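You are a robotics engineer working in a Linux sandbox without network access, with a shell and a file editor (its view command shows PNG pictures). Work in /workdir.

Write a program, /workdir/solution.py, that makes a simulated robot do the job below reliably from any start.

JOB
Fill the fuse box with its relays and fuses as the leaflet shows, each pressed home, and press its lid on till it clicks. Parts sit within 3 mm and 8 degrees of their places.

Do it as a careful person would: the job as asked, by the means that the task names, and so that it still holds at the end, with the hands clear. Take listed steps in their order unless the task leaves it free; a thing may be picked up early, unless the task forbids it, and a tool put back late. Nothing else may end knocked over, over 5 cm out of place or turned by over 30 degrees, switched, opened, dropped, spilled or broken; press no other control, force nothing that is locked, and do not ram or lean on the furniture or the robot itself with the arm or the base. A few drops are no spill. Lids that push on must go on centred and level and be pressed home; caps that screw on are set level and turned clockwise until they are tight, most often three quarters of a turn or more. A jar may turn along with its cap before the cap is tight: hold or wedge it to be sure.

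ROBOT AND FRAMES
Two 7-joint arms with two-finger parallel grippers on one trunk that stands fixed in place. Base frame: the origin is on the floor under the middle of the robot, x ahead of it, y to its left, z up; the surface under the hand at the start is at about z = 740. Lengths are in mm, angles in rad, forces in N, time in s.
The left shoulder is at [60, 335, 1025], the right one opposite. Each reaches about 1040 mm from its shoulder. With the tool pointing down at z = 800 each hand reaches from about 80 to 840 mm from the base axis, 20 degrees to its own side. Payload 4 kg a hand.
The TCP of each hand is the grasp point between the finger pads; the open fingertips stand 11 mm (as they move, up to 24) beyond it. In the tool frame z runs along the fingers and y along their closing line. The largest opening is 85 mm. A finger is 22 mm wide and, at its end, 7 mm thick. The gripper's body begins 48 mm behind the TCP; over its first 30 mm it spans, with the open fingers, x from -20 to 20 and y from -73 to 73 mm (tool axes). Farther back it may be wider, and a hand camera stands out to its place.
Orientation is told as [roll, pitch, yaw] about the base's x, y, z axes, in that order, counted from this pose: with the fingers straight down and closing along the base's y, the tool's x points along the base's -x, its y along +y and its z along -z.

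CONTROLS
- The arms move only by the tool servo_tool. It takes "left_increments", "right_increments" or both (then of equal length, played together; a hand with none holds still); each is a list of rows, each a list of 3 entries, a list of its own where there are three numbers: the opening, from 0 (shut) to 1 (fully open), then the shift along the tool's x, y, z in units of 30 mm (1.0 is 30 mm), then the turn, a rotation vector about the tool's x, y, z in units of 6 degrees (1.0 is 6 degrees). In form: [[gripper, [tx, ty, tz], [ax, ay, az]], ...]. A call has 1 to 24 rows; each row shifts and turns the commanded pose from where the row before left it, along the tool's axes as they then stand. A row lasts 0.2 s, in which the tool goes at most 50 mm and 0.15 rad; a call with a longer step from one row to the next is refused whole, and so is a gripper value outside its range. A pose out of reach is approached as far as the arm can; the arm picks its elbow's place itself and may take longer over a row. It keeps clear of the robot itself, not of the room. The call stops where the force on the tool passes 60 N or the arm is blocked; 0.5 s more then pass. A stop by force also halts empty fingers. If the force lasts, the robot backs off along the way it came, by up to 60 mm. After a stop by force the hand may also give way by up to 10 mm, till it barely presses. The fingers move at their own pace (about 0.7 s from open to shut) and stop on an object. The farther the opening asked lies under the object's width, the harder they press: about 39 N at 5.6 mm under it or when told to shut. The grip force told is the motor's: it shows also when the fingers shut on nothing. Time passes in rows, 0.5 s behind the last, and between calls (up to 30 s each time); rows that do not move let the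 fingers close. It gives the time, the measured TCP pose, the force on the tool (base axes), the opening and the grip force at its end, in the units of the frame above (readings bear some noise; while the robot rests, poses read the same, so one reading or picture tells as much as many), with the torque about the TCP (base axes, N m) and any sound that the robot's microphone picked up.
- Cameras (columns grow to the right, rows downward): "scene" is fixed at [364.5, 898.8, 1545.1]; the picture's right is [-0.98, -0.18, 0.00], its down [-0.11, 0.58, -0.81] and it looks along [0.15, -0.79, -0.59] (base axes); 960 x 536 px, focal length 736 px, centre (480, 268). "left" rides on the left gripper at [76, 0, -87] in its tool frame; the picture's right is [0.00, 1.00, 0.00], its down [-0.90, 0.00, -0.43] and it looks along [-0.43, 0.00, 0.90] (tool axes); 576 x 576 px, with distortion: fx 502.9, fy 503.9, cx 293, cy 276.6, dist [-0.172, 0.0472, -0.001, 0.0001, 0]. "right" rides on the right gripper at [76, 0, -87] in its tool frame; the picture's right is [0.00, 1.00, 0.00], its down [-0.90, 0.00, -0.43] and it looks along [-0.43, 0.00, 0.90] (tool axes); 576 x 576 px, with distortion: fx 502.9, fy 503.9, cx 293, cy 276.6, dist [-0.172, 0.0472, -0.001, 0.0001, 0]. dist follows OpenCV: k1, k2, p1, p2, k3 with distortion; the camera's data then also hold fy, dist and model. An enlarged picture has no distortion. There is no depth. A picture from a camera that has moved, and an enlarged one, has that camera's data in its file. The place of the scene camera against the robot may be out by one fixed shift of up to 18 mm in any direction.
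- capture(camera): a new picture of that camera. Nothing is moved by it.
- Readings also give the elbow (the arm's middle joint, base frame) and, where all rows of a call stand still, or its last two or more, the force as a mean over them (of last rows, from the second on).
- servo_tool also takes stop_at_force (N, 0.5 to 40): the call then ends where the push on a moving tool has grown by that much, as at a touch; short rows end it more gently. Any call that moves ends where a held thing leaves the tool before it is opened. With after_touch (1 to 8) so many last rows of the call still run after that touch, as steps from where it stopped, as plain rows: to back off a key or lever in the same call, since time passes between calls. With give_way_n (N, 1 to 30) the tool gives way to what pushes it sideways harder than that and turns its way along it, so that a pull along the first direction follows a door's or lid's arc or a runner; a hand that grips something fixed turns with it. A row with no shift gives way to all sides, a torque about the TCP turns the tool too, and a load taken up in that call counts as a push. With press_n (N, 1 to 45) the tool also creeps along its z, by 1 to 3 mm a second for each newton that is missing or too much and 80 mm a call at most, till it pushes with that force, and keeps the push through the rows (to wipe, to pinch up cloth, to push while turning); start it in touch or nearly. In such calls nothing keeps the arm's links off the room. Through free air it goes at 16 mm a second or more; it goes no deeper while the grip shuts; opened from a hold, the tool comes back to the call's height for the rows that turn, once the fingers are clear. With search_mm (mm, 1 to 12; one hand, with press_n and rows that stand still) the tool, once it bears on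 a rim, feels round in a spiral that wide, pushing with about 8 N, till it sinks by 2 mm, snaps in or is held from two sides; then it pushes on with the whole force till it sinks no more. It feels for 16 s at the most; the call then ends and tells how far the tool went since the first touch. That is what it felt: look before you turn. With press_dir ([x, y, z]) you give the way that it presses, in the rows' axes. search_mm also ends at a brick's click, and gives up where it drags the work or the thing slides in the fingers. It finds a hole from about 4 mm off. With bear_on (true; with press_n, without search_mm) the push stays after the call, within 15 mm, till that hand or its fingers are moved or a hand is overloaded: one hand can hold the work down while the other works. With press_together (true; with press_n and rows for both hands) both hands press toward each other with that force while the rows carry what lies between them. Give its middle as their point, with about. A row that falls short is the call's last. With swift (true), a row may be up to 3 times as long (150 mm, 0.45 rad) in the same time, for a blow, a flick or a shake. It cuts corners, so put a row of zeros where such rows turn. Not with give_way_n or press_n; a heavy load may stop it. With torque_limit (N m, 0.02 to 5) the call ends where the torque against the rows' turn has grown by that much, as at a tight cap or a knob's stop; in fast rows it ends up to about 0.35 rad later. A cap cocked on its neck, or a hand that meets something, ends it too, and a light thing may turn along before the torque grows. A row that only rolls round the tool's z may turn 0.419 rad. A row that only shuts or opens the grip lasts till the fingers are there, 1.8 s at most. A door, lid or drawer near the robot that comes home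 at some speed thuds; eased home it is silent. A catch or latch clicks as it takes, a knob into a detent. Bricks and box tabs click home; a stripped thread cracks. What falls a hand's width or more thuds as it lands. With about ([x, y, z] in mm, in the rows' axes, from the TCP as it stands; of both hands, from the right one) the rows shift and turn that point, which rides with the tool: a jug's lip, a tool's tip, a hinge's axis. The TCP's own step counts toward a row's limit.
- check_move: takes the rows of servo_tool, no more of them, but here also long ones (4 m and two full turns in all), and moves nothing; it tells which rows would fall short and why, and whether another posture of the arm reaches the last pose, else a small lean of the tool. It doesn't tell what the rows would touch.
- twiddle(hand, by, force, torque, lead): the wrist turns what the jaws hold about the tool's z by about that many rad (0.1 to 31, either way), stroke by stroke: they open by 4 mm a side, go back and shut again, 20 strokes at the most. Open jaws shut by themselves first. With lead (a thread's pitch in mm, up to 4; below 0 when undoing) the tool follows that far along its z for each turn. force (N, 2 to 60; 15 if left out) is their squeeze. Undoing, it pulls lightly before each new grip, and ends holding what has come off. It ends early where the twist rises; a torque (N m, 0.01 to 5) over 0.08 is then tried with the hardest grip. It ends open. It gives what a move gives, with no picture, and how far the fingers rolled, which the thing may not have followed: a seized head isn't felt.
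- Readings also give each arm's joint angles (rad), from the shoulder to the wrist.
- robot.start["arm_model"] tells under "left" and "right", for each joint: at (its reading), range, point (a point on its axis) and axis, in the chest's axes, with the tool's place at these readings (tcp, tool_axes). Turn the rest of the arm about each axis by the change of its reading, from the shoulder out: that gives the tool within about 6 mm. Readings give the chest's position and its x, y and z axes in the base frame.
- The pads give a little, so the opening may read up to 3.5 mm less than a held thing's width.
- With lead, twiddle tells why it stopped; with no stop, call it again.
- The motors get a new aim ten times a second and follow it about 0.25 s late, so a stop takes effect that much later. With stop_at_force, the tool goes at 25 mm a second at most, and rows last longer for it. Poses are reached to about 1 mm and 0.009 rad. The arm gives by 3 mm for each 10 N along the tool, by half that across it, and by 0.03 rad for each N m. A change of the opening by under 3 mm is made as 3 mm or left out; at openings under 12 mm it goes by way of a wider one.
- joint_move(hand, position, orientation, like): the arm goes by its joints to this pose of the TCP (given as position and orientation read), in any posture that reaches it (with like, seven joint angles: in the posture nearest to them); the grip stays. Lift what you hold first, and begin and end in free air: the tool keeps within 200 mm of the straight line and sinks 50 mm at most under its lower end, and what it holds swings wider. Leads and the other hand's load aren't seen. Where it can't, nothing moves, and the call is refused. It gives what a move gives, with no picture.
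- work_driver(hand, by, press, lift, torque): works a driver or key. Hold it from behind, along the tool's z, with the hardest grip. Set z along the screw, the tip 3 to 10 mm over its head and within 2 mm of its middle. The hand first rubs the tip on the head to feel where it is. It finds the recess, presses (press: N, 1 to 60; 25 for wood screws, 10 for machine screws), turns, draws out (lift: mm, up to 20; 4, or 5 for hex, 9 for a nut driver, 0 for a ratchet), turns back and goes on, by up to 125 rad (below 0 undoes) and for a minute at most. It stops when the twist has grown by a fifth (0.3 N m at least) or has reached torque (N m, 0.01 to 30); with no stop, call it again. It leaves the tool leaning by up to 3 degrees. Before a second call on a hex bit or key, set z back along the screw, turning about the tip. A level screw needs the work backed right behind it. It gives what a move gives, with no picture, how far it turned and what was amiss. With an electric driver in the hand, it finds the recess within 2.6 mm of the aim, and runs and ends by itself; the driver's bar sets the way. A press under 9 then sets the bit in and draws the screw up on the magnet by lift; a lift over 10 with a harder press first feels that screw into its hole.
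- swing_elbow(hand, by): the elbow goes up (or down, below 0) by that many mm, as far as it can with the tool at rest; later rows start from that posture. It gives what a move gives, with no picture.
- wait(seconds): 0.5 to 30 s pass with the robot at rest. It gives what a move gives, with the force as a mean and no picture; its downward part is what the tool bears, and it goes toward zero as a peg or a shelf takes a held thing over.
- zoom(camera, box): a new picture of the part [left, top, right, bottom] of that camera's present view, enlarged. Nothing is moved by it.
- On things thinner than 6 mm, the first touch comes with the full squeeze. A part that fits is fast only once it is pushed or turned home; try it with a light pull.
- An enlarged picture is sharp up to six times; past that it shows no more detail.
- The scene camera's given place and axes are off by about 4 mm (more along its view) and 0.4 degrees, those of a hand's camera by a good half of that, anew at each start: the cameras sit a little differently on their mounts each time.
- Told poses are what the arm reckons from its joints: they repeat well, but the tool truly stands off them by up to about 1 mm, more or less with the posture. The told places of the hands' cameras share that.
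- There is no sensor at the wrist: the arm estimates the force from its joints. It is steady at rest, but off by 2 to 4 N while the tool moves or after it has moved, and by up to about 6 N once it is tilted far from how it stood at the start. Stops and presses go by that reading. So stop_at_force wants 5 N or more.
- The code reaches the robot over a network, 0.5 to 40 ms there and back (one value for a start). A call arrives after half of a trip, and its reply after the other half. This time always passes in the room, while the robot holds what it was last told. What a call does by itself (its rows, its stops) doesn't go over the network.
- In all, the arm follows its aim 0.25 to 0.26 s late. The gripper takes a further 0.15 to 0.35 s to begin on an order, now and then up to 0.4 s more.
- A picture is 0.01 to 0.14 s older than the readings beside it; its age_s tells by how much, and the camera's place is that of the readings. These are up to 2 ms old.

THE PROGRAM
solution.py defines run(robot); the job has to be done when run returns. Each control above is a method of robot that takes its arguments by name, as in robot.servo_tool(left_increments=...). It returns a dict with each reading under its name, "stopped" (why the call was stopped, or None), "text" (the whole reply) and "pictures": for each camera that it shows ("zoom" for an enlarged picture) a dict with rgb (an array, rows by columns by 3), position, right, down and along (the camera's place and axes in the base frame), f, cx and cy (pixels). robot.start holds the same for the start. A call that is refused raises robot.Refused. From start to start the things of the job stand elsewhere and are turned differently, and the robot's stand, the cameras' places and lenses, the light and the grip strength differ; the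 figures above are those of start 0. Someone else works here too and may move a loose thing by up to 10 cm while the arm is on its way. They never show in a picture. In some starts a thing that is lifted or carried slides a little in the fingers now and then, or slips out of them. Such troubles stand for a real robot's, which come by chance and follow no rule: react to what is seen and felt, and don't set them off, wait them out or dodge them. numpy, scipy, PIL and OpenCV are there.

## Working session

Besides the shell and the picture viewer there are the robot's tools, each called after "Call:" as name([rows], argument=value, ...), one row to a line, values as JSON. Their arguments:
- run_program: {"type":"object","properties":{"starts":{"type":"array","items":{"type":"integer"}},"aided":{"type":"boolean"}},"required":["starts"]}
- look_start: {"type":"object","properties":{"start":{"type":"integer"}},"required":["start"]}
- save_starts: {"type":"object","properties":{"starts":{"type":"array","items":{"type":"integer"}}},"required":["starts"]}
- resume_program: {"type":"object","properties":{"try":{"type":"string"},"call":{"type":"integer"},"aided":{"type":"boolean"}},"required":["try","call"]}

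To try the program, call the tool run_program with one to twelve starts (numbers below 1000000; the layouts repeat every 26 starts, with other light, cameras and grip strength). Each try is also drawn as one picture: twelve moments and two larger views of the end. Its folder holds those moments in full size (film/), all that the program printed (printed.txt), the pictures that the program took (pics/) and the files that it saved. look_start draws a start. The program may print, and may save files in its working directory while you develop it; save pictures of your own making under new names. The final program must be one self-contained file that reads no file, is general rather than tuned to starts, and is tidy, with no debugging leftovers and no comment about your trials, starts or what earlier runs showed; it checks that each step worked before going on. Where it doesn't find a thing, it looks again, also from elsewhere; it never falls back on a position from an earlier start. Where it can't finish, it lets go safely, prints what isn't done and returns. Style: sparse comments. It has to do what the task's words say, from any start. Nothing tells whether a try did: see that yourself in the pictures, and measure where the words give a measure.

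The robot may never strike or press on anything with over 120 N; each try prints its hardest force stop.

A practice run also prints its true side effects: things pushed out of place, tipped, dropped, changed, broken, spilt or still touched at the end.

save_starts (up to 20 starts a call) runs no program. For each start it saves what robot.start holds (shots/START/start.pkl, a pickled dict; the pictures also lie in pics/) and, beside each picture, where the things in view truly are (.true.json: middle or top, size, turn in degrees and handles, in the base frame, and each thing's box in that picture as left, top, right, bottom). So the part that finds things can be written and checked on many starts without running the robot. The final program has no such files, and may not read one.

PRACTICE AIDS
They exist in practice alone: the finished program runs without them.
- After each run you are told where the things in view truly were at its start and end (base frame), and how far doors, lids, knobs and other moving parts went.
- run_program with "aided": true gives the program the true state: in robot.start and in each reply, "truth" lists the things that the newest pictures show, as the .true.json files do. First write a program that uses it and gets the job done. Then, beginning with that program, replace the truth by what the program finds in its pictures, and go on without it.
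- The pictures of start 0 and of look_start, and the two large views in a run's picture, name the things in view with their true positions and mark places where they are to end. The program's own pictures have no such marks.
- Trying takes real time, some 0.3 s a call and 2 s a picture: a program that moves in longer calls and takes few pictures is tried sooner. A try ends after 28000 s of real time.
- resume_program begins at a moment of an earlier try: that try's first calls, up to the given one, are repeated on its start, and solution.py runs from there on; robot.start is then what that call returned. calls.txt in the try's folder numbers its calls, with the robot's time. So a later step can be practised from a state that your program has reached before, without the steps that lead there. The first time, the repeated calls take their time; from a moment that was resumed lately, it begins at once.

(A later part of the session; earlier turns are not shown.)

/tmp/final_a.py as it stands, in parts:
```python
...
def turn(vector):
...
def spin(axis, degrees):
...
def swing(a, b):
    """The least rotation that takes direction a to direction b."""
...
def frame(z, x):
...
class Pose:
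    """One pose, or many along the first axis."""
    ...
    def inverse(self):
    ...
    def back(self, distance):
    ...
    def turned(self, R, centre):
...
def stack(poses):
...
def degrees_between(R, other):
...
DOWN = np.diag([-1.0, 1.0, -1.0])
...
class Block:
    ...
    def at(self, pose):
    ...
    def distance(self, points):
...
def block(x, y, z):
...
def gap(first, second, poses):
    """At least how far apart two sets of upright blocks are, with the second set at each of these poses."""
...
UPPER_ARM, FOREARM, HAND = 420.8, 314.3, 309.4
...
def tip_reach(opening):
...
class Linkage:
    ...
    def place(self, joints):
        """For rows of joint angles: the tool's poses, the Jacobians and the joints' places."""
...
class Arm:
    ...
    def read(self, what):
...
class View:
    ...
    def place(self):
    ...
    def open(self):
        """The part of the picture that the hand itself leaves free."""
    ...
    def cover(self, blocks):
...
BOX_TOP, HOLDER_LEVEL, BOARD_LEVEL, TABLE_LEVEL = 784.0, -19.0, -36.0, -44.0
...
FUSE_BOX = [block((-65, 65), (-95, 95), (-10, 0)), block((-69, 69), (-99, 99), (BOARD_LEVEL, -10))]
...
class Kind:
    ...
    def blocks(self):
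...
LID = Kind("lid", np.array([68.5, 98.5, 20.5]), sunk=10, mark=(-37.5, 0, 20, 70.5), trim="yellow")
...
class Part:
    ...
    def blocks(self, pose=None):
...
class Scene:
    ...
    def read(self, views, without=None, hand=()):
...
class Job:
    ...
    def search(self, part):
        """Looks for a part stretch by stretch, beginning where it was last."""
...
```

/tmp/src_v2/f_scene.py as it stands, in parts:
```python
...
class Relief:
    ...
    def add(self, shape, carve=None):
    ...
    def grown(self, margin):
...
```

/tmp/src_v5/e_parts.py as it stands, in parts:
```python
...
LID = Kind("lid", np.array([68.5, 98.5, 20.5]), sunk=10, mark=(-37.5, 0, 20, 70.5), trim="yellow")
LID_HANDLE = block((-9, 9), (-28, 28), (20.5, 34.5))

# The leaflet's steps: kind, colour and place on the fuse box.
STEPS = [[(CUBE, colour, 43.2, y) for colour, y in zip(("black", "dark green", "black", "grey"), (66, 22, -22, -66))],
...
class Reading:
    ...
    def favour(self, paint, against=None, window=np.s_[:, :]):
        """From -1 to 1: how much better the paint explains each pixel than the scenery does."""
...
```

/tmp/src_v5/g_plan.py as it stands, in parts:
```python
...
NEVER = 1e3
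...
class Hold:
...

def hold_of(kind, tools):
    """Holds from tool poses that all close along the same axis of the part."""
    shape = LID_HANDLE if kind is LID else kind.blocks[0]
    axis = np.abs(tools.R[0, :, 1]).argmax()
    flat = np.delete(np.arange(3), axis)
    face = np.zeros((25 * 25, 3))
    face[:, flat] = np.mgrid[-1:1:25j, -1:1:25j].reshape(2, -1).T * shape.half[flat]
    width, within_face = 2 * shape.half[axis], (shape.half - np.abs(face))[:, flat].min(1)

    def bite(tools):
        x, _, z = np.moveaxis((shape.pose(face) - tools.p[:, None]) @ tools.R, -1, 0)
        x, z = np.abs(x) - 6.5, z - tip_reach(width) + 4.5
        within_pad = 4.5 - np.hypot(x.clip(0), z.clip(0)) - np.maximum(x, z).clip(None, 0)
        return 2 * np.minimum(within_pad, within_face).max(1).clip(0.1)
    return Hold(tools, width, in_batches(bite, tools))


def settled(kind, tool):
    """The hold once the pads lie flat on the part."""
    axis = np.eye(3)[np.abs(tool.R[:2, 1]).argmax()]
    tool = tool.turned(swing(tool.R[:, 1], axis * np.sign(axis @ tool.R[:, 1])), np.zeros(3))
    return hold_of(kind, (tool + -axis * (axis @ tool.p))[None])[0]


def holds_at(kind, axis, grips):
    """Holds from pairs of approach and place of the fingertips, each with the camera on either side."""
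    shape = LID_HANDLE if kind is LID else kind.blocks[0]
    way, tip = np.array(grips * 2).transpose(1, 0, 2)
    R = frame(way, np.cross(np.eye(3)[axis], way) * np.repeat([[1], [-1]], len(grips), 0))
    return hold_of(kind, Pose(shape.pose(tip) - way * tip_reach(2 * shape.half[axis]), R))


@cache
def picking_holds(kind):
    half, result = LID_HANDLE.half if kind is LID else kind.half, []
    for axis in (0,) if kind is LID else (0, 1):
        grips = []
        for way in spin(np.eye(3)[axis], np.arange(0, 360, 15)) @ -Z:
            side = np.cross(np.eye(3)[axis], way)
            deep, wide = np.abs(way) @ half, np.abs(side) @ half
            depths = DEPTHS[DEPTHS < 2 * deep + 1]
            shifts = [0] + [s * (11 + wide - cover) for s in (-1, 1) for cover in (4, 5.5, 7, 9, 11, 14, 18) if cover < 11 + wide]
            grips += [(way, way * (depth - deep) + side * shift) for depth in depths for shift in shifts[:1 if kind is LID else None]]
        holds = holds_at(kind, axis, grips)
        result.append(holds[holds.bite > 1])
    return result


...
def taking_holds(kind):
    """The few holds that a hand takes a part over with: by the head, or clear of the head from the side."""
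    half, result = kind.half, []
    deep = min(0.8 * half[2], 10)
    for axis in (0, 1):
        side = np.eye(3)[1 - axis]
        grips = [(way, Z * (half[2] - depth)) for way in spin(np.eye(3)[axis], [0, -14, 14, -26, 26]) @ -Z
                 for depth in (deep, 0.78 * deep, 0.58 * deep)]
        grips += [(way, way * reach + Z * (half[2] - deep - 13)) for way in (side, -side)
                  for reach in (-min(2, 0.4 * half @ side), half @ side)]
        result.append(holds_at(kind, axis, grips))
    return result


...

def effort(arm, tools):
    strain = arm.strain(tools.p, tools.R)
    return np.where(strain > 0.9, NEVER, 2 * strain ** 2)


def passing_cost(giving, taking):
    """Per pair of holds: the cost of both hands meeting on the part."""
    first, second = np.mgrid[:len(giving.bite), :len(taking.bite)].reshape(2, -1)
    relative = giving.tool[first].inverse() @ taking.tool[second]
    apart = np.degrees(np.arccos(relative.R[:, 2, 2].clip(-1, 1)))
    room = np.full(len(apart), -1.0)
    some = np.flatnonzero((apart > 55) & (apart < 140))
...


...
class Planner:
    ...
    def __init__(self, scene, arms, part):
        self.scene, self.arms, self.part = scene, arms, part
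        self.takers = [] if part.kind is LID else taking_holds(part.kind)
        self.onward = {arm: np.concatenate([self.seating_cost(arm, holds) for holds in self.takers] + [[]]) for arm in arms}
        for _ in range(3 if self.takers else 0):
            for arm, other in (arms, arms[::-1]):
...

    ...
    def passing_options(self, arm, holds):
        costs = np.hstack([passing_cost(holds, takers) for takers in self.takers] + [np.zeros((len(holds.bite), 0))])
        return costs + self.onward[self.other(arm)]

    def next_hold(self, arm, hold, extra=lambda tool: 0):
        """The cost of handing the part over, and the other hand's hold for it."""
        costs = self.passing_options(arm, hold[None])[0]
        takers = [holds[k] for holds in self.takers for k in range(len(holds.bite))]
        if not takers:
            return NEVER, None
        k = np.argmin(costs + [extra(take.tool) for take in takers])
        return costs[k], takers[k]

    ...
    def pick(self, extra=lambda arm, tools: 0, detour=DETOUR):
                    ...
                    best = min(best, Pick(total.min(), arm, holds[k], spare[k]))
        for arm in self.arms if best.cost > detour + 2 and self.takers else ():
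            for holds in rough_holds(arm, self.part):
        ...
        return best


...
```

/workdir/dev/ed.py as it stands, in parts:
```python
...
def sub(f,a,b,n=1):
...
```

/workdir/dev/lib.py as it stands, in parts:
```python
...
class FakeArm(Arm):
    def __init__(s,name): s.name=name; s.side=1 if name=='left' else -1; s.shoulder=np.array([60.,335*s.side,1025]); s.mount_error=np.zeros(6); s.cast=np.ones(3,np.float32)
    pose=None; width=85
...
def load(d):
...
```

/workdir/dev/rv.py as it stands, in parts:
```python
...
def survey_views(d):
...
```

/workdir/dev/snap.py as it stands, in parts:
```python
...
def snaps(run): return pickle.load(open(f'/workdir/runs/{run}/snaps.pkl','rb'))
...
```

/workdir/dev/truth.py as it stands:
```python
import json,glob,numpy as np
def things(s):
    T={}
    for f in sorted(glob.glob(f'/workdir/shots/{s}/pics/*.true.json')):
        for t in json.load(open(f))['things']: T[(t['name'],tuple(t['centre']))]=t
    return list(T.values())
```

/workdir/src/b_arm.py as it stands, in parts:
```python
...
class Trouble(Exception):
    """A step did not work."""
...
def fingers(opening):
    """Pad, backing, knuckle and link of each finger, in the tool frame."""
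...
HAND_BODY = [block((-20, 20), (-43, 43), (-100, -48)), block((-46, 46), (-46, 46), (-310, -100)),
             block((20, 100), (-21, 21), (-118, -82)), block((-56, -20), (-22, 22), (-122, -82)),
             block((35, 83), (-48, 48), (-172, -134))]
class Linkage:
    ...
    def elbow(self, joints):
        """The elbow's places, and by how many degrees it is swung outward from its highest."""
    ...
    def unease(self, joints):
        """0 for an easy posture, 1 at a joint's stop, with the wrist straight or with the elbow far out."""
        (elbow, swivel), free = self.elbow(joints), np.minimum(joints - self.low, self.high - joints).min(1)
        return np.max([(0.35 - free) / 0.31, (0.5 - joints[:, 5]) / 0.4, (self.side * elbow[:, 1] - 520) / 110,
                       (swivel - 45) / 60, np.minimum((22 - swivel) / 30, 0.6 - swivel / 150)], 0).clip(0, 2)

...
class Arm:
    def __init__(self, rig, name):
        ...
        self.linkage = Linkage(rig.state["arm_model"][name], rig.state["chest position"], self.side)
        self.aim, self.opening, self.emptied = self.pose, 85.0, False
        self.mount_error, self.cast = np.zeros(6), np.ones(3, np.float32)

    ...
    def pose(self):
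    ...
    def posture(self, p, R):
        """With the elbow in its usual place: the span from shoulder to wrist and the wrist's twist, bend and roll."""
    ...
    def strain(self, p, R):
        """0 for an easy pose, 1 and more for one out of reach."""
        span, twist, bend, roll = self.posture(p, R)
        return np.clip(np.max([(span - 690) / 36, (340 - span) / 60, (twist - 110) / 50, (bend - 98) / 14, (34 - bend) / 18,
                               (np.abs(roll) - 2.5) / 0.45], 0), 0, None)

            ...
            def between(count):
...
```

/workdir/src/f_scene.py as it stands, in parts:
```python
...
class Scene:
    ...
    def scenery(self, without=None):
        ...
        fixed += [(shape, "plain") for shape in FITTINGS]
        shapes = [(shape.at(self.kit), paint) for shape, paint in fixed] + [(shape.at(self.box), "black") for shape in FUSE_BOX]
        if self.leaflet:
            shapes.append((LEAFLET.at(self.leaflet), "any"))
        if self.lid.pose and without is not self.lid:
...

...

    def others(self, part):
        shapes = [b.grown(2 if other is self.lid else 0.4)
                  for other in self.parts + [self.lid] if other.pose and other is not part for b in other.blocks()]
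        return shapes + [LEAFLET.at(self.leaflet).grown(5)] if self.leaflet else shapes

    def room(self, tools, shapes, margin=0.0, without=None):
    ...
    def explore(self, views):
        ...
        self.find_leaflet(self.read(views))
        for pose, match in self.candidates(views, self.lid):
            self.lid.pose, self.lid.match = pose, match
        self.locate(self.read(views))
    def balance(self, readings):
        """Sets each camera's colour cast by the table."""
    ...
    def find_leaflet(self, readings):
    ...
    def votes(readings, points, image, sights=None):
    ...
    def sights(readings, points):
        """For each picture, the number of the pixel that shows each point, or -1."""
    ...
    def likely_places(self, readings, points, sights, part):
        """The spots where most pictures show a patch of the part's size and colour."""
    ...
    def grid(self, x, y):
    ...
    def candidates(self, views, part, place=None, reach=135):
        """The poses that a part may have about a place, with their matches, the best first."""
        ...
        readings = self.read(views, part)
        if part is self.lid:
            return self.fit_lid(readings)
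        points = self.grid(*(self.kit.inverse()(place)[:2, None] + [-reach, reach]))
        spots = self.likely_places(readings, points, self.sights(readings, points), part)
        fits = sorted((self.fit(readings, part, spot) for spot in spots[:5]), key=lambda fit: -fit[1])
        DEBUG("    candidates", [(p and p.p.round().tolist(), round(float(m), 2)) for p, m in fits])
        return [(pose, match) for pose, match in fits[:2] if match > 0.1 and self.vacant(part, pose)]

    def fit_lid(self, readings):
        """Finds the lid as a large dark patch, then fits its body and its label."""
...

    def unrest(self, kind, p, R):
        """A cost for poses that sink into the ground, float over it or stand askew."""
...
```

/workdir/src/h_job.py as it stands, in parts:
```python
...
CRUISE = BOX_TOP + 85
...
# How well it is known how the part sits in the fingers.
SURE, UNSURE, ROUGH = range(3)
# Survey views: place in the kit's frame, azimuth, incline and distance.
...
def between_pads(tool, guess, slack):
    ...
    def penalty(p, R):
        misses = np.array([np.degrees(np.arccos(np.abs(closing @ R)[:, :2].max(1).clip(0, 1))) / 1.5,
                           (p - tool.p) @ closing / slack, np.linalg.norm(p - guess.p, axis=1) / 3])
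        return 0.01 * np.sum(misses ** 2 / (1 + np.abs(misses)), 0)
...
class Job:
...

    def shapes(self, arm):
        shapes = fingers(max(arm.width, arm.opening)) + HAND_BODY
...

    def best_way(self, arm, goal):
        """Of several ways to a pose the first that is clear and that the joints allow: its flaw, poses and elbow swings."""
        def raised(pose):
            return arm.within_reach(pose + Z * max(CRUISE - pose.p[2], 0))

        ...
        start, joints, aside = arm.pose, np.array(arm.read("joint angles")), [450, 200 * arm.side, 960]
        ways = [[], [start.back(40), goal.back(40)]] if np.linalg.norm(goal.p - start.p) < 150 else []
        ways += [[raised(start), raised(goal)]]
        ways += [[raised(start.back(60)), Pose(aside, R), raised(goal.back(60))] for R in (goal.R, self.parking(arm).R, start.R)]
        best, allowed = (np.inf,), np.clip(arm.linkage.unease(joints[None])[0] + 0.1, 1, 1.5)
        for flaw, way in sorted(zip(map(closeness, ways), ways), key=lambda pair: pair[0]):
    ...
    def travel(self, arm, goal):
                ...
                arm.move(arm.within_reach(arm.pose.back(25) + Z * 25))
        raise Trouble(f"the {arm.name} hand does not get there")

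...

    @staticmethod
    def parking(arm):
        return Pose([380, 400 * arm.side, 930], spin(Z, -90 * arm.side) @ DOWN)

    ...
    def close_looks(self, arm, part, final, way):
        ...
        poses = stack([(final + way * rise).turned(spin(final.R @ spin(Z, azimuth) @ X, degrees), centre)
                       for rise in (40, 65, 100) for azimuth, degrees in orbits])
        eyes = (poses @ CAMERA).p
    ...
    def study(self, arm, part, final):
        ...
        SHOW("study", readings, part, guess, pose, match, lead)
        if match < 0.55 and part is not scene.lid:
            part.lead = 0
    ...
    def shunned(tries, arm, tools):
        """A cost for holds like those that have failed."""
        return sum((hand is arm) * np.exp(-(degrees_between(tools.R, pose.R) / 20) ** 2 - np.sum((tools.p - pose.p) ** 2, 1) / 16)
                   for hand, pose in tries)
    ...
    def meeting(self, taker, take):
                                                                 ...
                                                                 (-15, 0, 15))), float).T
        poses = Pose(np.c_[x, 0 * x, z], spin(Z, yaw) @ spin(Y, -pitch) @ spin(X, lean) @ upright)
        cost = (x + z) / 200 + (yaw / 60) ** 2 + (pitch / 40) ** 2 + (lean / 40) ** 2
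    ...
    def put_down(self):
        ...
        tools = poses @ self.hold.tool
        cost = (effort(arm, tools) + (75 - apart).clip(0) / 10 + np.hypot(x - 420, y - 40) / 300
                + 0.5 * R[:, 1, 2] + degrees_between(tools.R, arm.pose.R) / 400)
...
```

View /workdir/runs/034_start70/film.png

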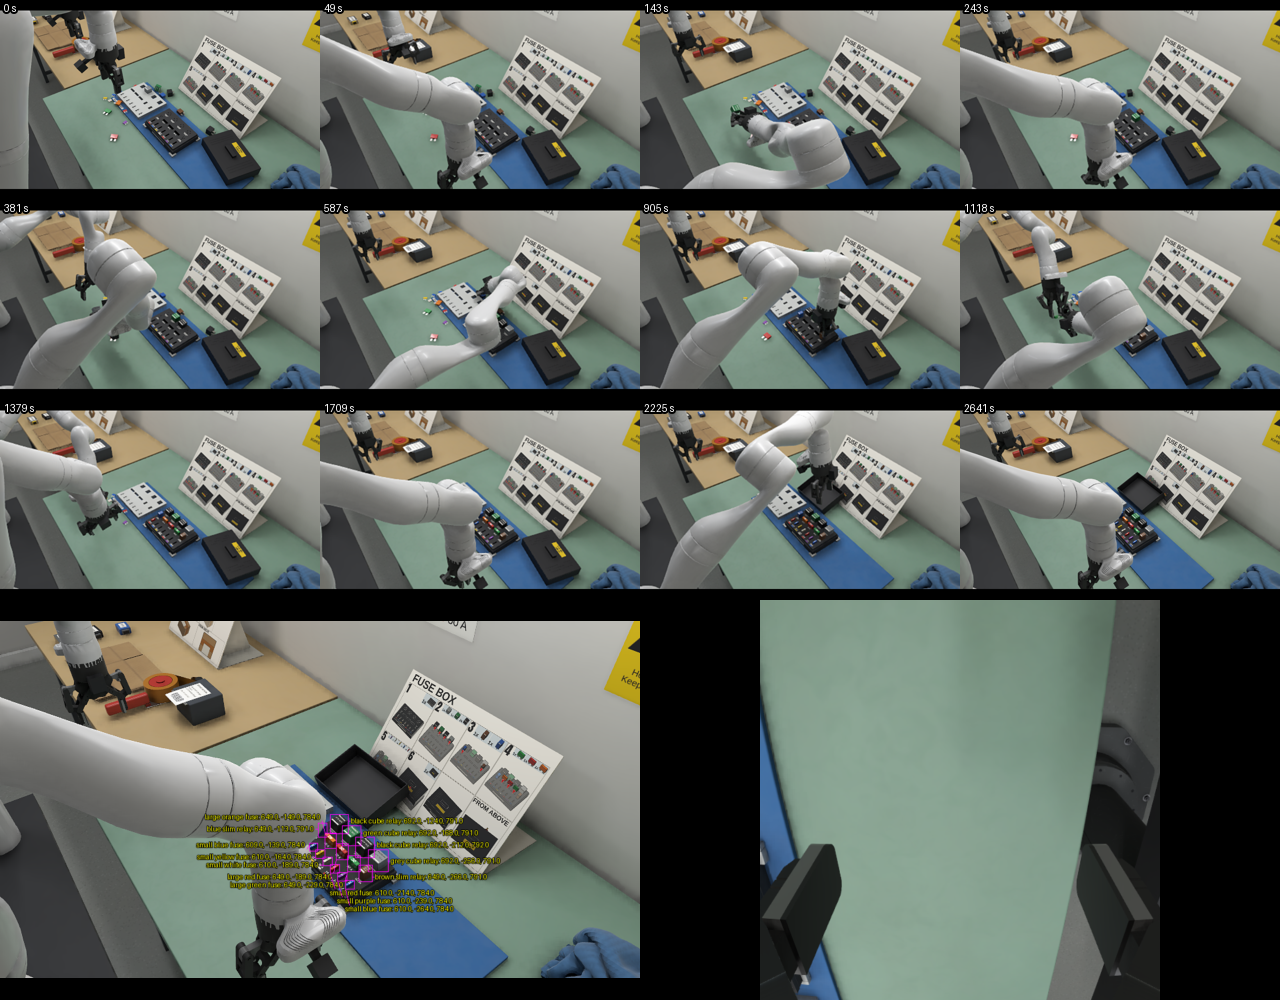

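```bash
cd /workdir; python - <<'E'
import pickle,glob,numpy as np,re
np.set_printoptions(precision=0,suppress=True,linewidth=200)
E=[];M=[]
for d in sorted(glob.glob('runs/0[23][47]_*')):
    try: C=pickle.load(open(d+'/calls.pkl','rb'))
    except Exception: continue
    sl=[];seen=set()
    for i,c in enumerate(C):
        st=c['st']
        for n,s in(('left',1),('right',-1)):
            e=np.array(st[n+'_elbow'])*[1,s,1]
            k=[str(v) for a,v in st.items() if a.startswith(n+' hand out of reach')]
            if k and 'meet' in k[0]:
                key=(n,*(e//30))
                if key not in seen: seen.add(key); M.append((d[5:],n,e,re.search('meet the ([a-z\' ]*)',k[0]).group(1)))
            else: E.append(e)
        if 'left the tool' in str(st['stopped']):
            n='left' if 'left hand' in st['stopped'] else 'right'
            rows=c['k'].get(n+'_increments',[[0,[0]]]); sl.append(f"{n[0]} t{st['time']:.0f} w{C[i-1]['st'][n+'_width']:.0f} z{st[n+'_position'][2]:.0f} v{30*max(np.linalg.norm(r[1]) for r in rows):.0f}")
    if sl: print(d[5:],sl[:8])
for m in M: print(m)
E=np.array(E)
for x0 in range(-50,400,75):
    e=E[(E[:,0]>x0)&(E[:,0]<=x0+75)]
    if len(e): print(x0,len(e),np.percentile(e[:,1],[0,.1,1,5,50]))
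E
```

```text
027_start28 ['r t1190 w5 z811 v4', 'l t1221 w5 z816 v4', 'r t1303 w5 z816 v4', 'l t1330 w5 z815 v4', 'l t1354 w5 z814 v4', 'r t1396 w5 z814 v4', 'r t1822 w5 z814 v4', 'r t1846 w5 z815 v4']
027_start32 ['r t723 w15 z870 v21', 'l t1512 w23 z773 v0', 'r t1753 w19 z816 v35', 'r t1872 w5 z869 v4']
027_start34 ['r t591 w15 z870 v21']
027_start40 ['r t1065 w5 z819 v0']
027_start45 ['r t272 w28 z927 v42', 'r t465 w28 z834 v35', 'r t682 w15 z844 v0', 'r t1415 w5 z870 v23']
034_start52 ['l t767 w36 z776 v0', 'l t1786 w24 z784 v4']
034_start61 ['r t295 w28 z942 v40', 'l t1200 w19 z868 v43', 'l t1282 w19 z782 v4']
034_start68 ['r t1583 w22 z779 v4', 'r t1620 w22 z779 v4']
034_start69 ['l t190 w28 z861 v31', 'l t852 w19 z868 v40', 'l t909 w19 z797 v4', 'r t1463 w19 z770 v3']
034_start70 ['r t592 w23 z868 v33', 'r t658 w23 z854 v43', 'r t1419 w5 z868 v5', 'l t1487 w5 z793 v4', 'r t2203 w18 z907 v11']
034_start73 ['r t502 w23 z853 v16', 'r t1687 w19 z817 v35']
('027_start38', 'left', array([ 177.,  -24., 1219.]), 'other arm')
('027_start38', 'left', array([ 157.,    1., 1268.]), 'other arm')
('027_start38', 'left', array([ 249.,   99., 1321.]), "robot's body")
('027_start38', 'left', array([ 182.,   89., 1347.]), "robot's body")
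('034_start52', 'left', array([ 229.,  110., 1341.]), 'other arm')
('034_start52', 'left', array([  48.,   31., 1321.]), 'other arm')
('034_start52', 'left', array([ 280.,  130., 1322.]), 'other arm')
('034_start52', 'left', array([  42.,   25., 1315.]), 'other arm')
('034_start52', 'left', array([ 279.,  125., 1319.]), 'other arm')
('034_start75', 'left', array([  65.,   49., 1338.]), "robot's body")
('034_start75', 'left', array([  60.,  -12., 1270.]), 'other arm')
('034_start75', 'left', array([  60.,  -12., 1271.]), 'other arm')
('034_start75', 'left', array([ 121.,  106., 1376.]), "robot's body")
('034_start75', 'left', array([ 109.,   95., 1371.]), 'other arm')
('034_start75', 'left', array([ 131.,  118., 1381.]), "robot's body")
-50 9 [-42. -42. -42. -42. 442.]
25 41 [-78. -78. -78. -73. 319.]
100 13694 [-80.  93. 277. 370. 417.]
175 1161 [-65. -65. -54.  90. 416.]
250 2116 [-14.  -7.  45.  94. 311.]
325 11892 [ 33.  54.  90. 177. 407.]
```

```bash
cd /workdir; python - <<'E'
import pickle,numpy as np
np.set_printoptions(precision=1,suppress=True,linewidth=200)
C=pickle.load(open('runs/034_start70/calls.pkl','rb'))
for c in C:
    st=c['st']
    if 2193<st['time']<2204:
        k=c['k']; rows=k.get('right_increments',[])
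        print(c['n'],c['control'],len(rows),st['time'],st['right_position'],st['right_orientation'],st['right_ft_force'],st['right_width'],st.get('heard'),st['stopped'],'aim',c['aim']['right'][0])
        if st['time']>2202: print(np.array([[*np.array(r[1])*30,*np.array(r[2])*6] for r in rows])[[0,1,2,3,8,14,16,17,-3]])
E
grep -n " 2203.0\| 2198\| 219[5-9]" runs/034_start70/calls.txt | cut -c1-120; for d in runs/034_*; do echo -n "${d: -2}:"; grep -A4 "^lid t" $d/debug.txt | grep "pick" | cut -c7-70; done | head -5
```

```text
1036 servo_tool 6 2193.4 [750.7, -433.4, 821.5] [-0.002, -0.257, 1.292] [2.4, 1.3, 0.4] 29.6 None None aim [ 750.4 -433.2  821.8]
1037 servo_tool 3 2194.5 [750.4, -433.3, 815.6] [0.002, -0.269, 1.298] [1.3, 2.3, 3.0] 29.6 None None aim [ 750.4 -433.2  813.8]
1038 servo_tool 1 2196.0 [750.1, -433.4, 816.2] [-0.002, -0.267, 1.298] [0.1, 1.9, 3.6] 18.0 None None aim [ 750.4 -433.2  813.8]
1039 servo_tool 6 2197.7 [750.5, -433.1, 831.8] [0.0, -0.267, 1.3] [-0.5, 1.7, -2.9] 18.0 None None aim [ 750.1 -433.4  834.2]
1040 servo_tool 3 2198.8 [750.2, -433.3, 867.8] [0.002, -0.269, 1.299] [2.4, 0.8, -1.3] 18.0 None None aim [ 750.5 -433.1  866.8]
1041 servo_tool 24 2203.0 [700.3, -277.2, 906.7] [0.061, 0.091, -2.918] [2.1, 0.3, 0.7] 0.0 None stopped in row 17 (right hand): the held thing left the tool; the commanded pose is now the measured one aim [ 649.3 -184.9  886.1]
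[[ -0.3   0.   -1.2   0.    0.    0. ]
 [ -8.4   6.6   1.6   0.1   1.2  -7.8]
 [ -9.2   5.3   1.4  -0.1   1.2  -7.8]
 [ -9.9   4.    1.2  -0.2   1.2  -7.8]
 [-10.3  -3.2   0.2  -0.9   0.8  -7.8]
 [ -4.7  -9.6  -1.   -1.2  -0.2  -7.8]
 [ -1.9 -10.5  -1.4  -1.1  -0.5  -7.8]
 [ -0.5 -10.6  -1.6  -1.   -0.6  -7.8]
 [  5.   -9.2  -2.3  -0.6  -1.1  -7.8]]
1038:1038 2196.0 s servo_tool
1039:1039 2197.7 s servo_tool
1040:1040 2198.8 s servo_tool
1041:1041 2203.0 s servo_tool
52: right 0.1  w 18.0 bite 12.2 spare 5.5 tilt 0.0
53: right 0.1  w 18.0 bite 12.2 spare 5.5 tilt 0.0
59: right 0.1  w 18.0 bite 12.2 spare 5.5 tilt 0.0
61: right 0.1  w 18.0 bite 12.2 spare 5.5 tilt 0.0
67: right 0.1  w 18.0 bite 12.2 spare 5.5 tilt 0.0
```

```bash
cd /workdir; cat > /tmp/a.py <<'E'
exec(open('/workdir/dev/lib.py').read())
for d in sorted(glob.glob('runs/034_*')):
    C=pickle.load(open(d+'/calls.pkl','rb')); S=pickle.load(open(d+'/snaps.pkl','rb'))
    s=[s for s in S if s['part']==16]
    if not s: continue
    s=s[0]; sc=Scene(Pose(*s['kit'])); sc.box=Pose(*s['box']); sc.leaflet=Pose(*s['leaflet'])
    for p,q in zip(sc.parts,s['poses']): p.pose=Pose(*q); p.seated=True
    tp=lambda st:Pose(st['right_position'],Rotation.from_euler('xyz',st['right_orientation']).as_matrix()@DOWN)
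    t0=float([l for l in open(d+'/debug.txt') if l.startswith('lid t')][0].split()[2])
    i=next(i for i,c in enumerate(C) if c['st']['time']>t0 and 16<c['st']['right_width']<20 and c['st']['right_grip_force']>10)
    hold=Pose(*s['pose']).inverse()@tp(C[i]['st']); P=tp(C[i+2]['st']); path=[]
    for c in C[i+3:i+6]:
        rows=c['k'].get('right_increments',[])
        if rows and np.linalg.norm(P.p-sc.box([0,0,102]))>25:
            for r in rows: P=P@Pose(np.array(r[1])*30,turn(np.radians(6)*np.array(r[2]))); path.append(P)
    L=stack(path)@hold.inverse()
    room=sc.room(L,[LID.blocks[0]],0,sc.lid)
    print(d[-2:],'lid z',L.p[::3,2].round(),'min room',room.min().round(1),'at',room.argmin(),'of',len(room))
    if d.endswith('70'): print(stack(path).p[12:20].round(),room.round())
E
python /tmp/a.py
```

```text
52 lid z [852. 891. 905. 910. 899. 839.] min room 9.8 at 14 of 17
53 lid z [852. 886. 892. 898. 904. 910. 911. 904. 869. 839.] min room 8.6 at 25 of 28
59 lid z [852. 885. 890. 895. 900. 905. 909. 914. 905. 869. 839.] min room 9.6 at 28 of 31
61 lid z [852. 885. 889. 893. 897. 901. 905. 909. 913. 908. 899. 839.] min room 9.4 at 32 of 35
67 lid z [853. 886. 890. 895. 899. 904. 908. 913. 908. 900. 840.] min room 9.6 at 29 of 32
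68 lid z [852. 885. 889. 893. 897. 901. 905. 909. 913. 908. 899. 839.] min room 8.6 at 32 of 35
69 lid z [852. 890. 902. 914. 903. 839.] min room 9.1 at 15 of 18
70 lid z [822. 824. 826. 829. 831. 833. 834. 836.] min room -26.8 at 11 of 24
[[ 702. -314.  877.]
 [ 698. -304.  878.]
 [ 694. -294.  879.]
 [ 690. -284.  879.]
 [ 686. -274.  880.]
 [ 682. -264.  881.]
 [ 678. -254.  881.]
 [ 674. -245.  882.]] [ 28.  25.  25.  24.  16.   9.   6.  -8. -22. -22. -19. -27. -24. -22. -19. -16. -13. -10.  -8.  -5.  -3.  -1.   1.   4.]
72 lid z [852. 891. 905. 910. 899. 839.] min room 9.3 at 14 of 17
73 lid z [852. 886. 892. 899. 905. 912. 909. 902. 839.] min room 9.8 at 24 of 27
74 lid z [851. 888. 899. 909. 907. 898. 838.] min room 7.9 at 17 of 20
```

```bash
cd /workdir; cat > /tmp/a.py <<'E'
exec(open('/workdir/dev/lib.py').read())
np.set_printoptions(precision=0)
W=[]
for d in sorted(glob.glob('runs/0[23][47]_*')):
    try: C=pickle.load(open(d+'/calls.pkl','rb'))
    except Exception: continue
    seen=set()
    for i,c in enumerate(C):
        st=c['st']
        for n,s in(('left',1),('right',-1)):
            w=Pose(st[n+'_position'],Rotation.from_euler('xyz',st[n+'_orientation']).as_matrix()@DOWN).back(HAND).p*[1,s,1]
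            g=Pose(*c['aim'][n]).back(HAND).p*[1,s,1]
            k=[str(v) for a,v in st.items() if a.startswith(n+' hand out of reach')]
            if k and 'meet' in k[0]:
                key=(n,*(w//50))
                if key not in seen: seen.add(key); print(d[-2:],n,'wrist',w,'goal',g,'elbow',np.array(st[n+'_elbow']),k[0][25:50])
            elif n+'_increments' in c['k']: W.append(w)
W=np.array(W); r=np.hypot(W[:,0],W[:,1]); print(np.percentile(r,[0,.1,.5,1,2,5,10]))
print(np.unique((W[r<250]/20).round()*20,axis=0).T)
E
python /tmp/a.py
```

```text
38 left wrist [ 148. -322. 1123.] goal [ 131. -352. 1113.] elbow [ 177.  -24. 1219.] ld meet the other arm; sh
38 left wrist [ 155. -301. 1178.] goal [ 131. -352. 1113.] elbow [ 157.    1. 1268.] ould meet the other arm; 
38 left wrist [   8.   20. 1135.] goal [ -16.  -27. 1064.] elbow [ 249.   99. 1321.] ld meet the robot's body;
38 left wrist [  10.  -24. 1109.] goal [ -16.  -27. 1064.] elbow [ 182.   89. 1347.] ld meet the robot's body;
52 left wrist [ 212. -107. 1114.] goal [ 202. -140. 1077.] elbow [ 229.  110. 1341.] ould meet the other arm; 
52 left wrist [ 206. -122. 1096.] goal [ 202. -140. 1077.] elbow [  48.   31. 1321.] ld meet the other arm; sh
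75 left wrist [ 291.  -48. 1142.] goal [ 271. -167. 1046.] elbow [  65.   49. 1338.] ld meet the robot's body;
75 left wrist [ 278. -132. 1076.] goal [ 271. -167. 1046.] elbow [  60.  -12. 1270.] ld meet the other arm; sh
75 left wrist [ 317.  -17. 1163.] goal [ 271. -167. 1046.] elbow [ 121.  106. 1376.] ld meet the robot's body;
[ 39. 224. 300. 312. 346. 398. 425.]
[[  20.   40.   60.  100.  160.  180.  180.  180.  180.  200.  200.  200.  200.  200.  200.  200.  220.  220.  220.  220.  220.  220.  240.  240.  240.  240.  240.  240.  240.  240.]
 [  20.   20. -220.    0. -140. -100. -100. -100.   -0. -140. -120.  -80.  -40.  -20.    0.    0. -100.  -80.  -40.   20.   20.   40.  -60.  -20.  -20.   -0.   -0.   20.   40.   60.]
 [1140. 1120. 1060. 1040. 1040. 1020. 1060. 1100. 1080. 1080. 1060. 1060. 1040. 1060. 1020. 1140. 1200. 1060. 1060. 1040. 1100. 1060. 1040. 1080. 1160. 1040. 1280. 1060. 1100. 1020.]]
```

```bash
cd /workdir; cat > /tmp/e.py <<'E'
exec(open('/workdir/dev/ed.py').read())
# exact load geometry, more ways
between('h_job.py',"    def shapes(self, arm):","    def best_way",'''    def bodies(self, arm, tools):
        """The hand and its load, each as poses and blocks."""
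        hand = tools, fingers(max(arm.width, arm.opening)) + HAND_BODY
        return [hand, (tools @ self.hold.tool.inverse(), self.load.kind.blocks)] if arm is self.holder else [hand]

    def room(self, arm, tools):
        other, rooms = self.other(arm), []
        for poses, shapes in self.bodies(arm, tools):
            rooms += [gap(blocks, shapes, pose.inverse() @ poses) for pose, blocks in self.bodies(other, other.pose)]
            rooms += [self.scene.room(poses, shapes, 0, self.load)] if self.scene else []
        return np.min(rooms, 0)

''')
sub('h_job.py',"max(CRUISE - pose.p[2], 0))","max(level - pose.p[2], 0))")
between('h_job.py',"        ways = [[], [start.back(40)","        best, allowed",'''        level = max(CRUISE, goal.p[2] + 4) if self.load and self.load.kind is LID else CRUISE
        ways = [[], [start.back(40), goal.back(40)]] if np.linalg.norm(goal.p - start.p) < 150 else []
        ways += [[raised(start), raised(goal)], [raised(start), raised(Pose(start.p, goal.R)), raised(goal)]]
        ways += [[raised(start.back(60)), Pose(aside, R), raised(goal.back(60))] for R in (goal.R, self.parking(arm).R, start.R)]
''')
sub('h_job.py','''        raise Trouble(f"the {arm.name} hand does not get there")''','''        arm.missed.append(goal)
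        raise Trouble(f"the {arm.name} hand does not get there")''')
sub('b_arm.py',"self.aim, self.opening, self.emptied = self.pose, 85.0, False","self.aim, self.opening, self.emptied, self.missed = self.pose, 85.0, False, []")
sub('b_arm.py','''        span, twist, bend, roll = self.posture(p, R)
''','''        span, twist, bend, roll = self.posture(p, R)
        before_chest = (p - HAND * R[..., 2]) @ [1, 0.55 * self.side, 0]
''')
sub('b_arm.py',"(np.abs(roll) - 2.5) / 0.45], 0)","(np.abs(roll) - 2.5) / 0.45, (320 - before_chest) / 130], 0)")
sub('b_arm.py',"with the wrist straight or with the elbow far out.","with the wrist straight or with the elbow far out or far in.")
sub('b_arm.py',"(swivel - 45) / 60, np.minimum((22 - swivel) / 30, 0.6 - swivel / 150)], 0).clip(0, 2)","(swivel - 45) / 60, np.minimum((22 - swivel) / 30, 0.6 - swivel / 150),\n                       3 - np.hypot(elbow[:, 0] - 60, elbow[:, 1]) / 100], 0).clip(0, 2)")
between('g_plan.py',"def effort(arm, tools):","def passing_cost",'''def likeness(tools, pose, distance, degrees):
    return np.exp(-(degrees_between(tools.R, pose.R) / degrees) ** 2 - np.sum((tools.p - pose.p) ** 2, -1) / distance ** 2)


def effort(arm, tools):
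    strain = arm.strain(tools.p, tools.R)
    return np.where(strain > 0.9, NEVER, 2 * strain ** 2) + 2 * sum(likeness(tools, pose, 60, 25) for pose in arm.missed)


''')
between('h_job.py',"        return sum((hand is arm) * np.exp(","\n    @staticmethod\n    def pinch","        return sum(likeness(tools, pose, 4, 20) for hand, pose in tries if hand is arm)\n")
sub('g_plan.py','likeness(','nearness(',0); sub('h_job.py','sum(likeness(','sum(nearness(')
E
python /tmp/e.py; sed -i 's/s.cast=np.ones(3,np.float32)/s.cast=np.ones(3,np.float32); s.missed=[]/' dev/lib.py; grep -n "self.shapes\|\.shapes(" src/*.py; cat dev/stub.py | head -40; grep -n "21[78][0-9]\.[0-9] s" runs/034_start70/calls.txt | head -12
```

```text
__name__='x'; exec(open('/workdir/dev/q1.py').read())
import traceback
class Stub:
    Refused=KeyError
    def __init__(s,seed):
        st=pickle.load(open(f'/workdir/shots/{seed}/start.pkl','rb')); s.model=st['arm_model']
        s.L={n:Linkage(s.model[n],st['chest position'],1 if n=='left' else -1) for n in('left','right')}
        s.q={n:np.array([st[n+'_joint angles']]) for n in s.L}; s.P={n:s.L[n].place(s.q[n])[0][0] for n in s.L}
        s.W={'left':85,'right':85}; s.t=0; s.want=0; s.start=s.state(arm_model=s.model,**{'chest position':st['chest position']}); s.pics=0; s.n=dict(swing=0,jm=0,short=0,elbow=0,flip=0,sw=[],u=[])
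    def state(s,**k):
        d={'time':round(s.t,1),'stopped':None,**k}
        for n,P in s.P.items(): d.update({n+'_position':P.p,n+'_orientation':Rotation.from_matrix(P.R@DOWN).as_euler('xyz'),n+'_width':s.W[n],n+'_ft_force':[0,0,0],n+'_grip_force':0,n+'_joint angles':s.q[n][0]})
        return d
    def servo_tool(s,**k):
        extra={}
        for n in s.P:
            L=s.L[n]
            for g,t,r in k.get(n+'_increments',[]):
                assert np.linalg.norm(t)*30<50 and np.linalg.norm(r)*np.radians(6)<.15
                P=s.P[n]=s.P[n]@Pose(np.array(t)*30,turn(np.array(r)*np.radians(6))); s.t+=.2
                for _ in range(8):
                    s.q[n]=L.follow(s.q[n],P); F=L.place(s.q[n])[0][0]; ok=np.linalg.norm(gap_between(F,P)/np.repeat([2,.02],3))<1
                    if ok: break
                if not ok: extra={'out of reach':1}
                if n=='right': s.n['elbow']=max(s.n['elbow'],round(-L.elbow(s.q[n])[0][0,1]))
                s.n['flip']+=s.q[n][0,5]<0
                s.W[n]=g*85 if g else (s.W[n] if s.W[n]==s.want.get(n) else s.want[n])
            if n+'_increments' in k:
                s.n['sw'].append(L.elbow(s.q[n])[1][0]); s.n['u'].append(L.unease(s.q[n])[0])
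                if extra: s.P[n]=F; s.n['short']+=1; print('   !! short',n,P.p,np.degrees(s.q[n][0]).round(),[f.name for f in traceback.extract_stack()[-7:-2]])
        s.t+=.5
        return s.state(heard='snap' if k.get('stop_at_force',0)>(35 if s.t%2<1 else 29) else None,stopped='sank' if 'search_mm' in k else None,**extra)
    def swing_elbow(s,hand,by):
        qs,rs=s.L[hand].swings(s.q[hand][0]); s.t+=1.8; s.n['swing']+=1
        if len(rs): s.q[hand]=qs[[np.abs(rs-by).argmin()]]
        return s.state()
    def joint_move(s,hand,position,orientation,like):
        s.P[hand]=Pose(position,Rotation.from_euler('xyz',orientation).as_matrix()@DOWN); s.n['jm']+=1; s.t+=5
        q=np.array([like]); A=s.L[hand].place(q)[0][0]
        for t in np.r_[1:21,[20]*5]/20: q=s.L[hand].follow(q,Pose(A.p+t*(s.P[hand].p-A.p),turn(t*turn_of(s.P[hand].R@A.R.T))@A.R))
1026:1026 2171.3 s servo_tool
1027:1027 2179.3 s servo_tool
1028:1028 2180.7 s servo_tool
1029:1029 2182.4 s servo_tool
1030:1030 2186.8 s servo_tool
1031:1031 2186.8 s zoom
1032:1032 2188.9 s servo_tool
1033:1033 2188.9 s zoom
```

```bash
cd /workdir; cp -r src /tmp/src_v6; cat > /tmp/e.py <<'E'
exec(open('/workdir/dev/ed.py').read())
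sub('e_parts.py',"LID_HANDLE = block((-9, 9), (-28, 28), (20.5, 34.5))\n","""LID_HANDLE = block((-9, 9), (-28, 28), (20.5, 34.5))
LID_WALLS = [Block(Pose(side * way * (LID.half - 1.5)), np.where(way, 1.5, LID.half)) for way in (X, Y) for side in (-1, 1)]
""")
between('g_plan.py',"def hold_of(kind, tools):","    axis = np.abs(tools.R[0",'''def gripped(kind, tool):
    """The block of a part that lies between the pads."""
    return min([LID_HANDLE] + LID_WALLS if kind is LID else kind.blocks[:1], key=lambda shape: shape.distance(tool(20 * Z)))


def hold_of(shape, tools):
    """Holds from tool poses that all close along the same axis of a block."""
''')
between('g_plan.py',"def settled(kind, tool):","@cache\ndef picking_holds",'''def settled(kind, tool):
    """The hold once the pads lie flat on the part."""
    shape, axis = gripped(kind, tool), np.eye(3)[np.abs(tool.R[:2, 1]).argmax()]
    tool = tool.turned(swing(tool.R[:, 1], axis * np.sign(axis @ tool.R[:, 1])), shape.pose.p)
    return hold_of(shape, (tool + axis * (axis @ (shape.pose.p - tool.p)))[None])[0]


def holds_at(shape, axis, grips):
    """Holds from pairs of approach and place of the fingertips, each with the camera on either side."""
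    way, tip = np.array(grips * 2).transpose(1, 0, 2)
    R = frame(way, np.cross(np.eye(3)[axis], way) * np.repeat([[1], [-1]], len(grips), 0))
    return hold_of(shape, Pose(shape.pose(tip) - way * tip_reach(2 * shape.half[axis]), R))


@cache
def lid_holds():
    """Holds on the lid's handle and, for a lid that lies upside down, on the rim of each wall."""
    grips = [(way, Z * height) for way in spin(X, np.arange(-45, 46, 7.5)) @ -Z for height in (-5.5, -4.5, -3, -1.5, 0)]
    holds = holds_at(LID_HANDLE, 0, grips)
    result = [holds[gap(LID.blocks[:1], holds.hand(5), holds.tool) > 0.5]]
    for wall in LID_WALLS:
        axis = wall.half.argmin()
        holds = holds_at(wall, axis, [(way, -7.5 * Z) for way in spin(np.eye(3)[axis], np.arange(-52.5, 53, 7.5)) @ Z])
        result.append(holds[gap(LID.blocks[:1], HAND_BODY, holds.tool) > 3])
    return result


''')
between('g_plan.py',"def picking_holds(kind):","        grips = []\n",'''def picking_holds(kind):
    if kind is LID:
        return lid_holds()
    half, result = kind.half, []
    for axis in (0, 1):
''')
sub('g_plan.py',"for shift in shifts[:1 if kind is LID else None]]","for shift in shifts]")
sub('g_plan.py',"holds_at(kind, axis, grips)","holds_at(kind.blocks[0], axis, grips)",2)
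sub('g_plan.py','''from the side."""
    half, result''','''from the side."""
    if kind is LID:
        return lid_holds()[:1]
    half, result''')
sub('g_plan.py',"self.takers = [] if part.kind is LID else taking_holds(part.kind)","self.takers = taking_holds(part.kind)")
sub('g_plan.py',"for holds in self.takers] + [[]]) for arm","for holds in self.takers]) for arm")
sub('g_plan.py',"range(3 if self.takers else 0)","range(3)")
between('g_plan.py',"        costs = np.hstack([passing_cost(holds, takers)","\n    def next_hold","        return np.hstack([passing_cost(holds, takers) for takers in self.takers]) + self.onward[self.other(arm)]\n")
sub('g_plan.py',"        if not takers:\n            return NEVER, None\n","")
sub('g_plan.py',"detour + 2 and self.takers else","detour + 2 and self.part.kind is not LID else")
# job
sub('h_job.py',"(p - tool.p) @ closing / slack","(p - guess.p) @ closing / slack")
sub('h_job.py',"for rise in (40, 65, 100) for azimuth","for rise in np.add((40, 65, 100), 110 * (part.kind is LID)) for azimuth")
sub('h_job.py',"poses = Pose(np.c_[x, 0 * x, z], spin(Z, yaw)","poses = Pose(np.c_[x, 0 * x, z + 100 * (self.load.kind is LID)], spin(Z, yaw)")
sub('h_job.py',"(75 - apart).clip(0) / 10","(max(75, part.kind.radius + 15) - apart).clip(0) / 10")
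sub('h_job.py',"        if match < 0.55 and part is not scene.lid:","        if match < 0.55:")
# scene
sub('f_scene.py','''        shapes = [(shape.at(self.kit), paint) for shape, paint in fixed] + [(shape.at(self.box), "black") for shape in FUSE_BOX]
''','''        shapes = [(shape.at(self.kit), paint) for shape, paint in fixed]
        shapes += [(shape.at(self.box), "plain" if without is self.lid else "black") for shape in FUSE_BOX]
''')
sub('f_scene.py','''    def others(self, part):
        shapes = [b.grown(2 if other is self.lid else 0.4)
                  for other in self.parts + [self.lid] if other.pose and other is not part for b in other.blocks()]
''','''    def others(self, part):
        """The things that may be taken for the part in a picture; none is as large as the lid."""
        others = [] if part is self.lid else [other for other in self.parts + [self.lid] if other.pose and other is not part]
        shapes = [b.grown(2 if other is self.lid else 0.4) for other in others for b in other.blocks()]
''')
sub('f_scene.py',"""        for pose, match in self.candidates(views, self.lid):
            self.lid.pose""","""        for pose, match in self.candidates(views, self.lid)[:1]:
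            self.lid.pose""")
between('f_scene.py',"        if part is self.lid:\n            return self.fit_lid","        fits = sorted((self.fit",'''        if part is self.lid:
            spots = [self.dark_patch(readings)] + ([] if place is None else [np.r_[place[:2], z] for z in (770, 810)])
        else:
            points = self.grid(*(self.kit.inverse()(place)[:2, None] + [-reach, reach]))
            spots = self.likely_places(readings, points, self.sights(readings, points), part)
''')
between('f_scene.py',"    def fit_lid(self, readings):","    def unrest",'''    def dark_patch(self, readings):
        """Where the pictures show most black beside the fuse box."""
        x, y = np.arange(-290, 280, 4), np.arange(-560, 520, 4)
        points = self.kit(np.stack(np.meshgrid(x, y, BOARD_LEVEL + 2 * LID.half[2], indexing="ij"), -1)[:, :, 0])
        others = self.others(self.lid) + [b.at(self.kit).grown(3) for b in FUSE_BOX]
        dark = self.votes(readings, points, lambda r: r.favour("black") * (1 - r.view.cover(others)))
        return points[np.unravel_index(cv2.blur(dark, (30, 30)).argmax(), dark.shape)] - Z * LID.half[2]

''')
E
python /tmp/e.py; cat > /tmp/a.py <<'E'
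exec(open('/workdir/dev/rv.py').read())
import time
print([len(h.bite) for h in lid_holds()], lid_holds()[0].bite.max(), lid_holds()[1].bite.round(1))
OUT=open('/dev/null','w')
for d in sorted(glob.glob('runs/034_*'))+['runs/027_start30','runs/027_start38']:
    vs,arms,kit=survey_views(d[5:]); sc=Scene(kit); sc.balance(sc.read(vs[::3])); sc.find_leaflet(sc.read(vs)); t=time.time()
    S=pickle.load(open(d+'/snaps.pkl','rb')); old=Pose(*S[0]['poses'][16])
    c=sc.candidates(vs,sc.lid)
    print(d[-2:],[((p.p-old.p).round(1),degrees_between(p.R,old.R).round(1),round(m,2)) for p,m in c],round(time.time()-t,1))
E
python /tmp/a.py
```

```text
[50, 30, 30, 30, 30] 12.166666666666664 [17.1 16.7 14.4 13.7 11.6 11.9 12.2 12.3 12.2 11.9 11.6 13.7 14.4 16.7 17.1 17.1 16.7 14.4 13.7 11.6 11.9 12.2 12.3 12.2 11.9 11.6 13.7 14.4 16.7 17.1]
52 [(array([-1.5,  1.5,  6.5]), 3.8, 0.66)] 1.8
53 [(array([-2.9, -0.1,  1.3]), 0.2, 0.82)] 1.7
59 [(array([-1.2,  1.2,  1.8]), 1.4, 0.7)] 1.7
61 [(array([-0.8,  6.6,  1.5]), 179.3, 0.61)] 1.7
67 [(array([-1.2, -0.2,  2.1]), 0.6, 0.69)] 1.6
68 [(array([-3.6,  4.1,  7.2]), 6.3, 0.72)] 1.8
69 [(array([-0.5,  2.4,  1.2]), 0.9, 0.74)] 1.7
70 [(array([-2.6,  2.6,  4.5]), 4.2, 0.72)] 1.7
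72 [(array([-0.7, -0.7, -0.5]), 0.5, 0.77)] 1.7
73 [(array([-0.6, -0.1,  1.1]), 0.7, 0.69)] 1.7
74 [(array([0.4, 3.8, 0.6]), 1.8, 0.75)] 1.8
75 [(array([-0.8,  1.8,  1.5]), 0.6, 0.73)] 1.8
30 [(array([ 0. ,  2.8, 10.4]), 5.7, 0.71)] 1.8
38 [(array([0.1, 1. , 0.8]), 0.9, 0.79)] 1.8
```

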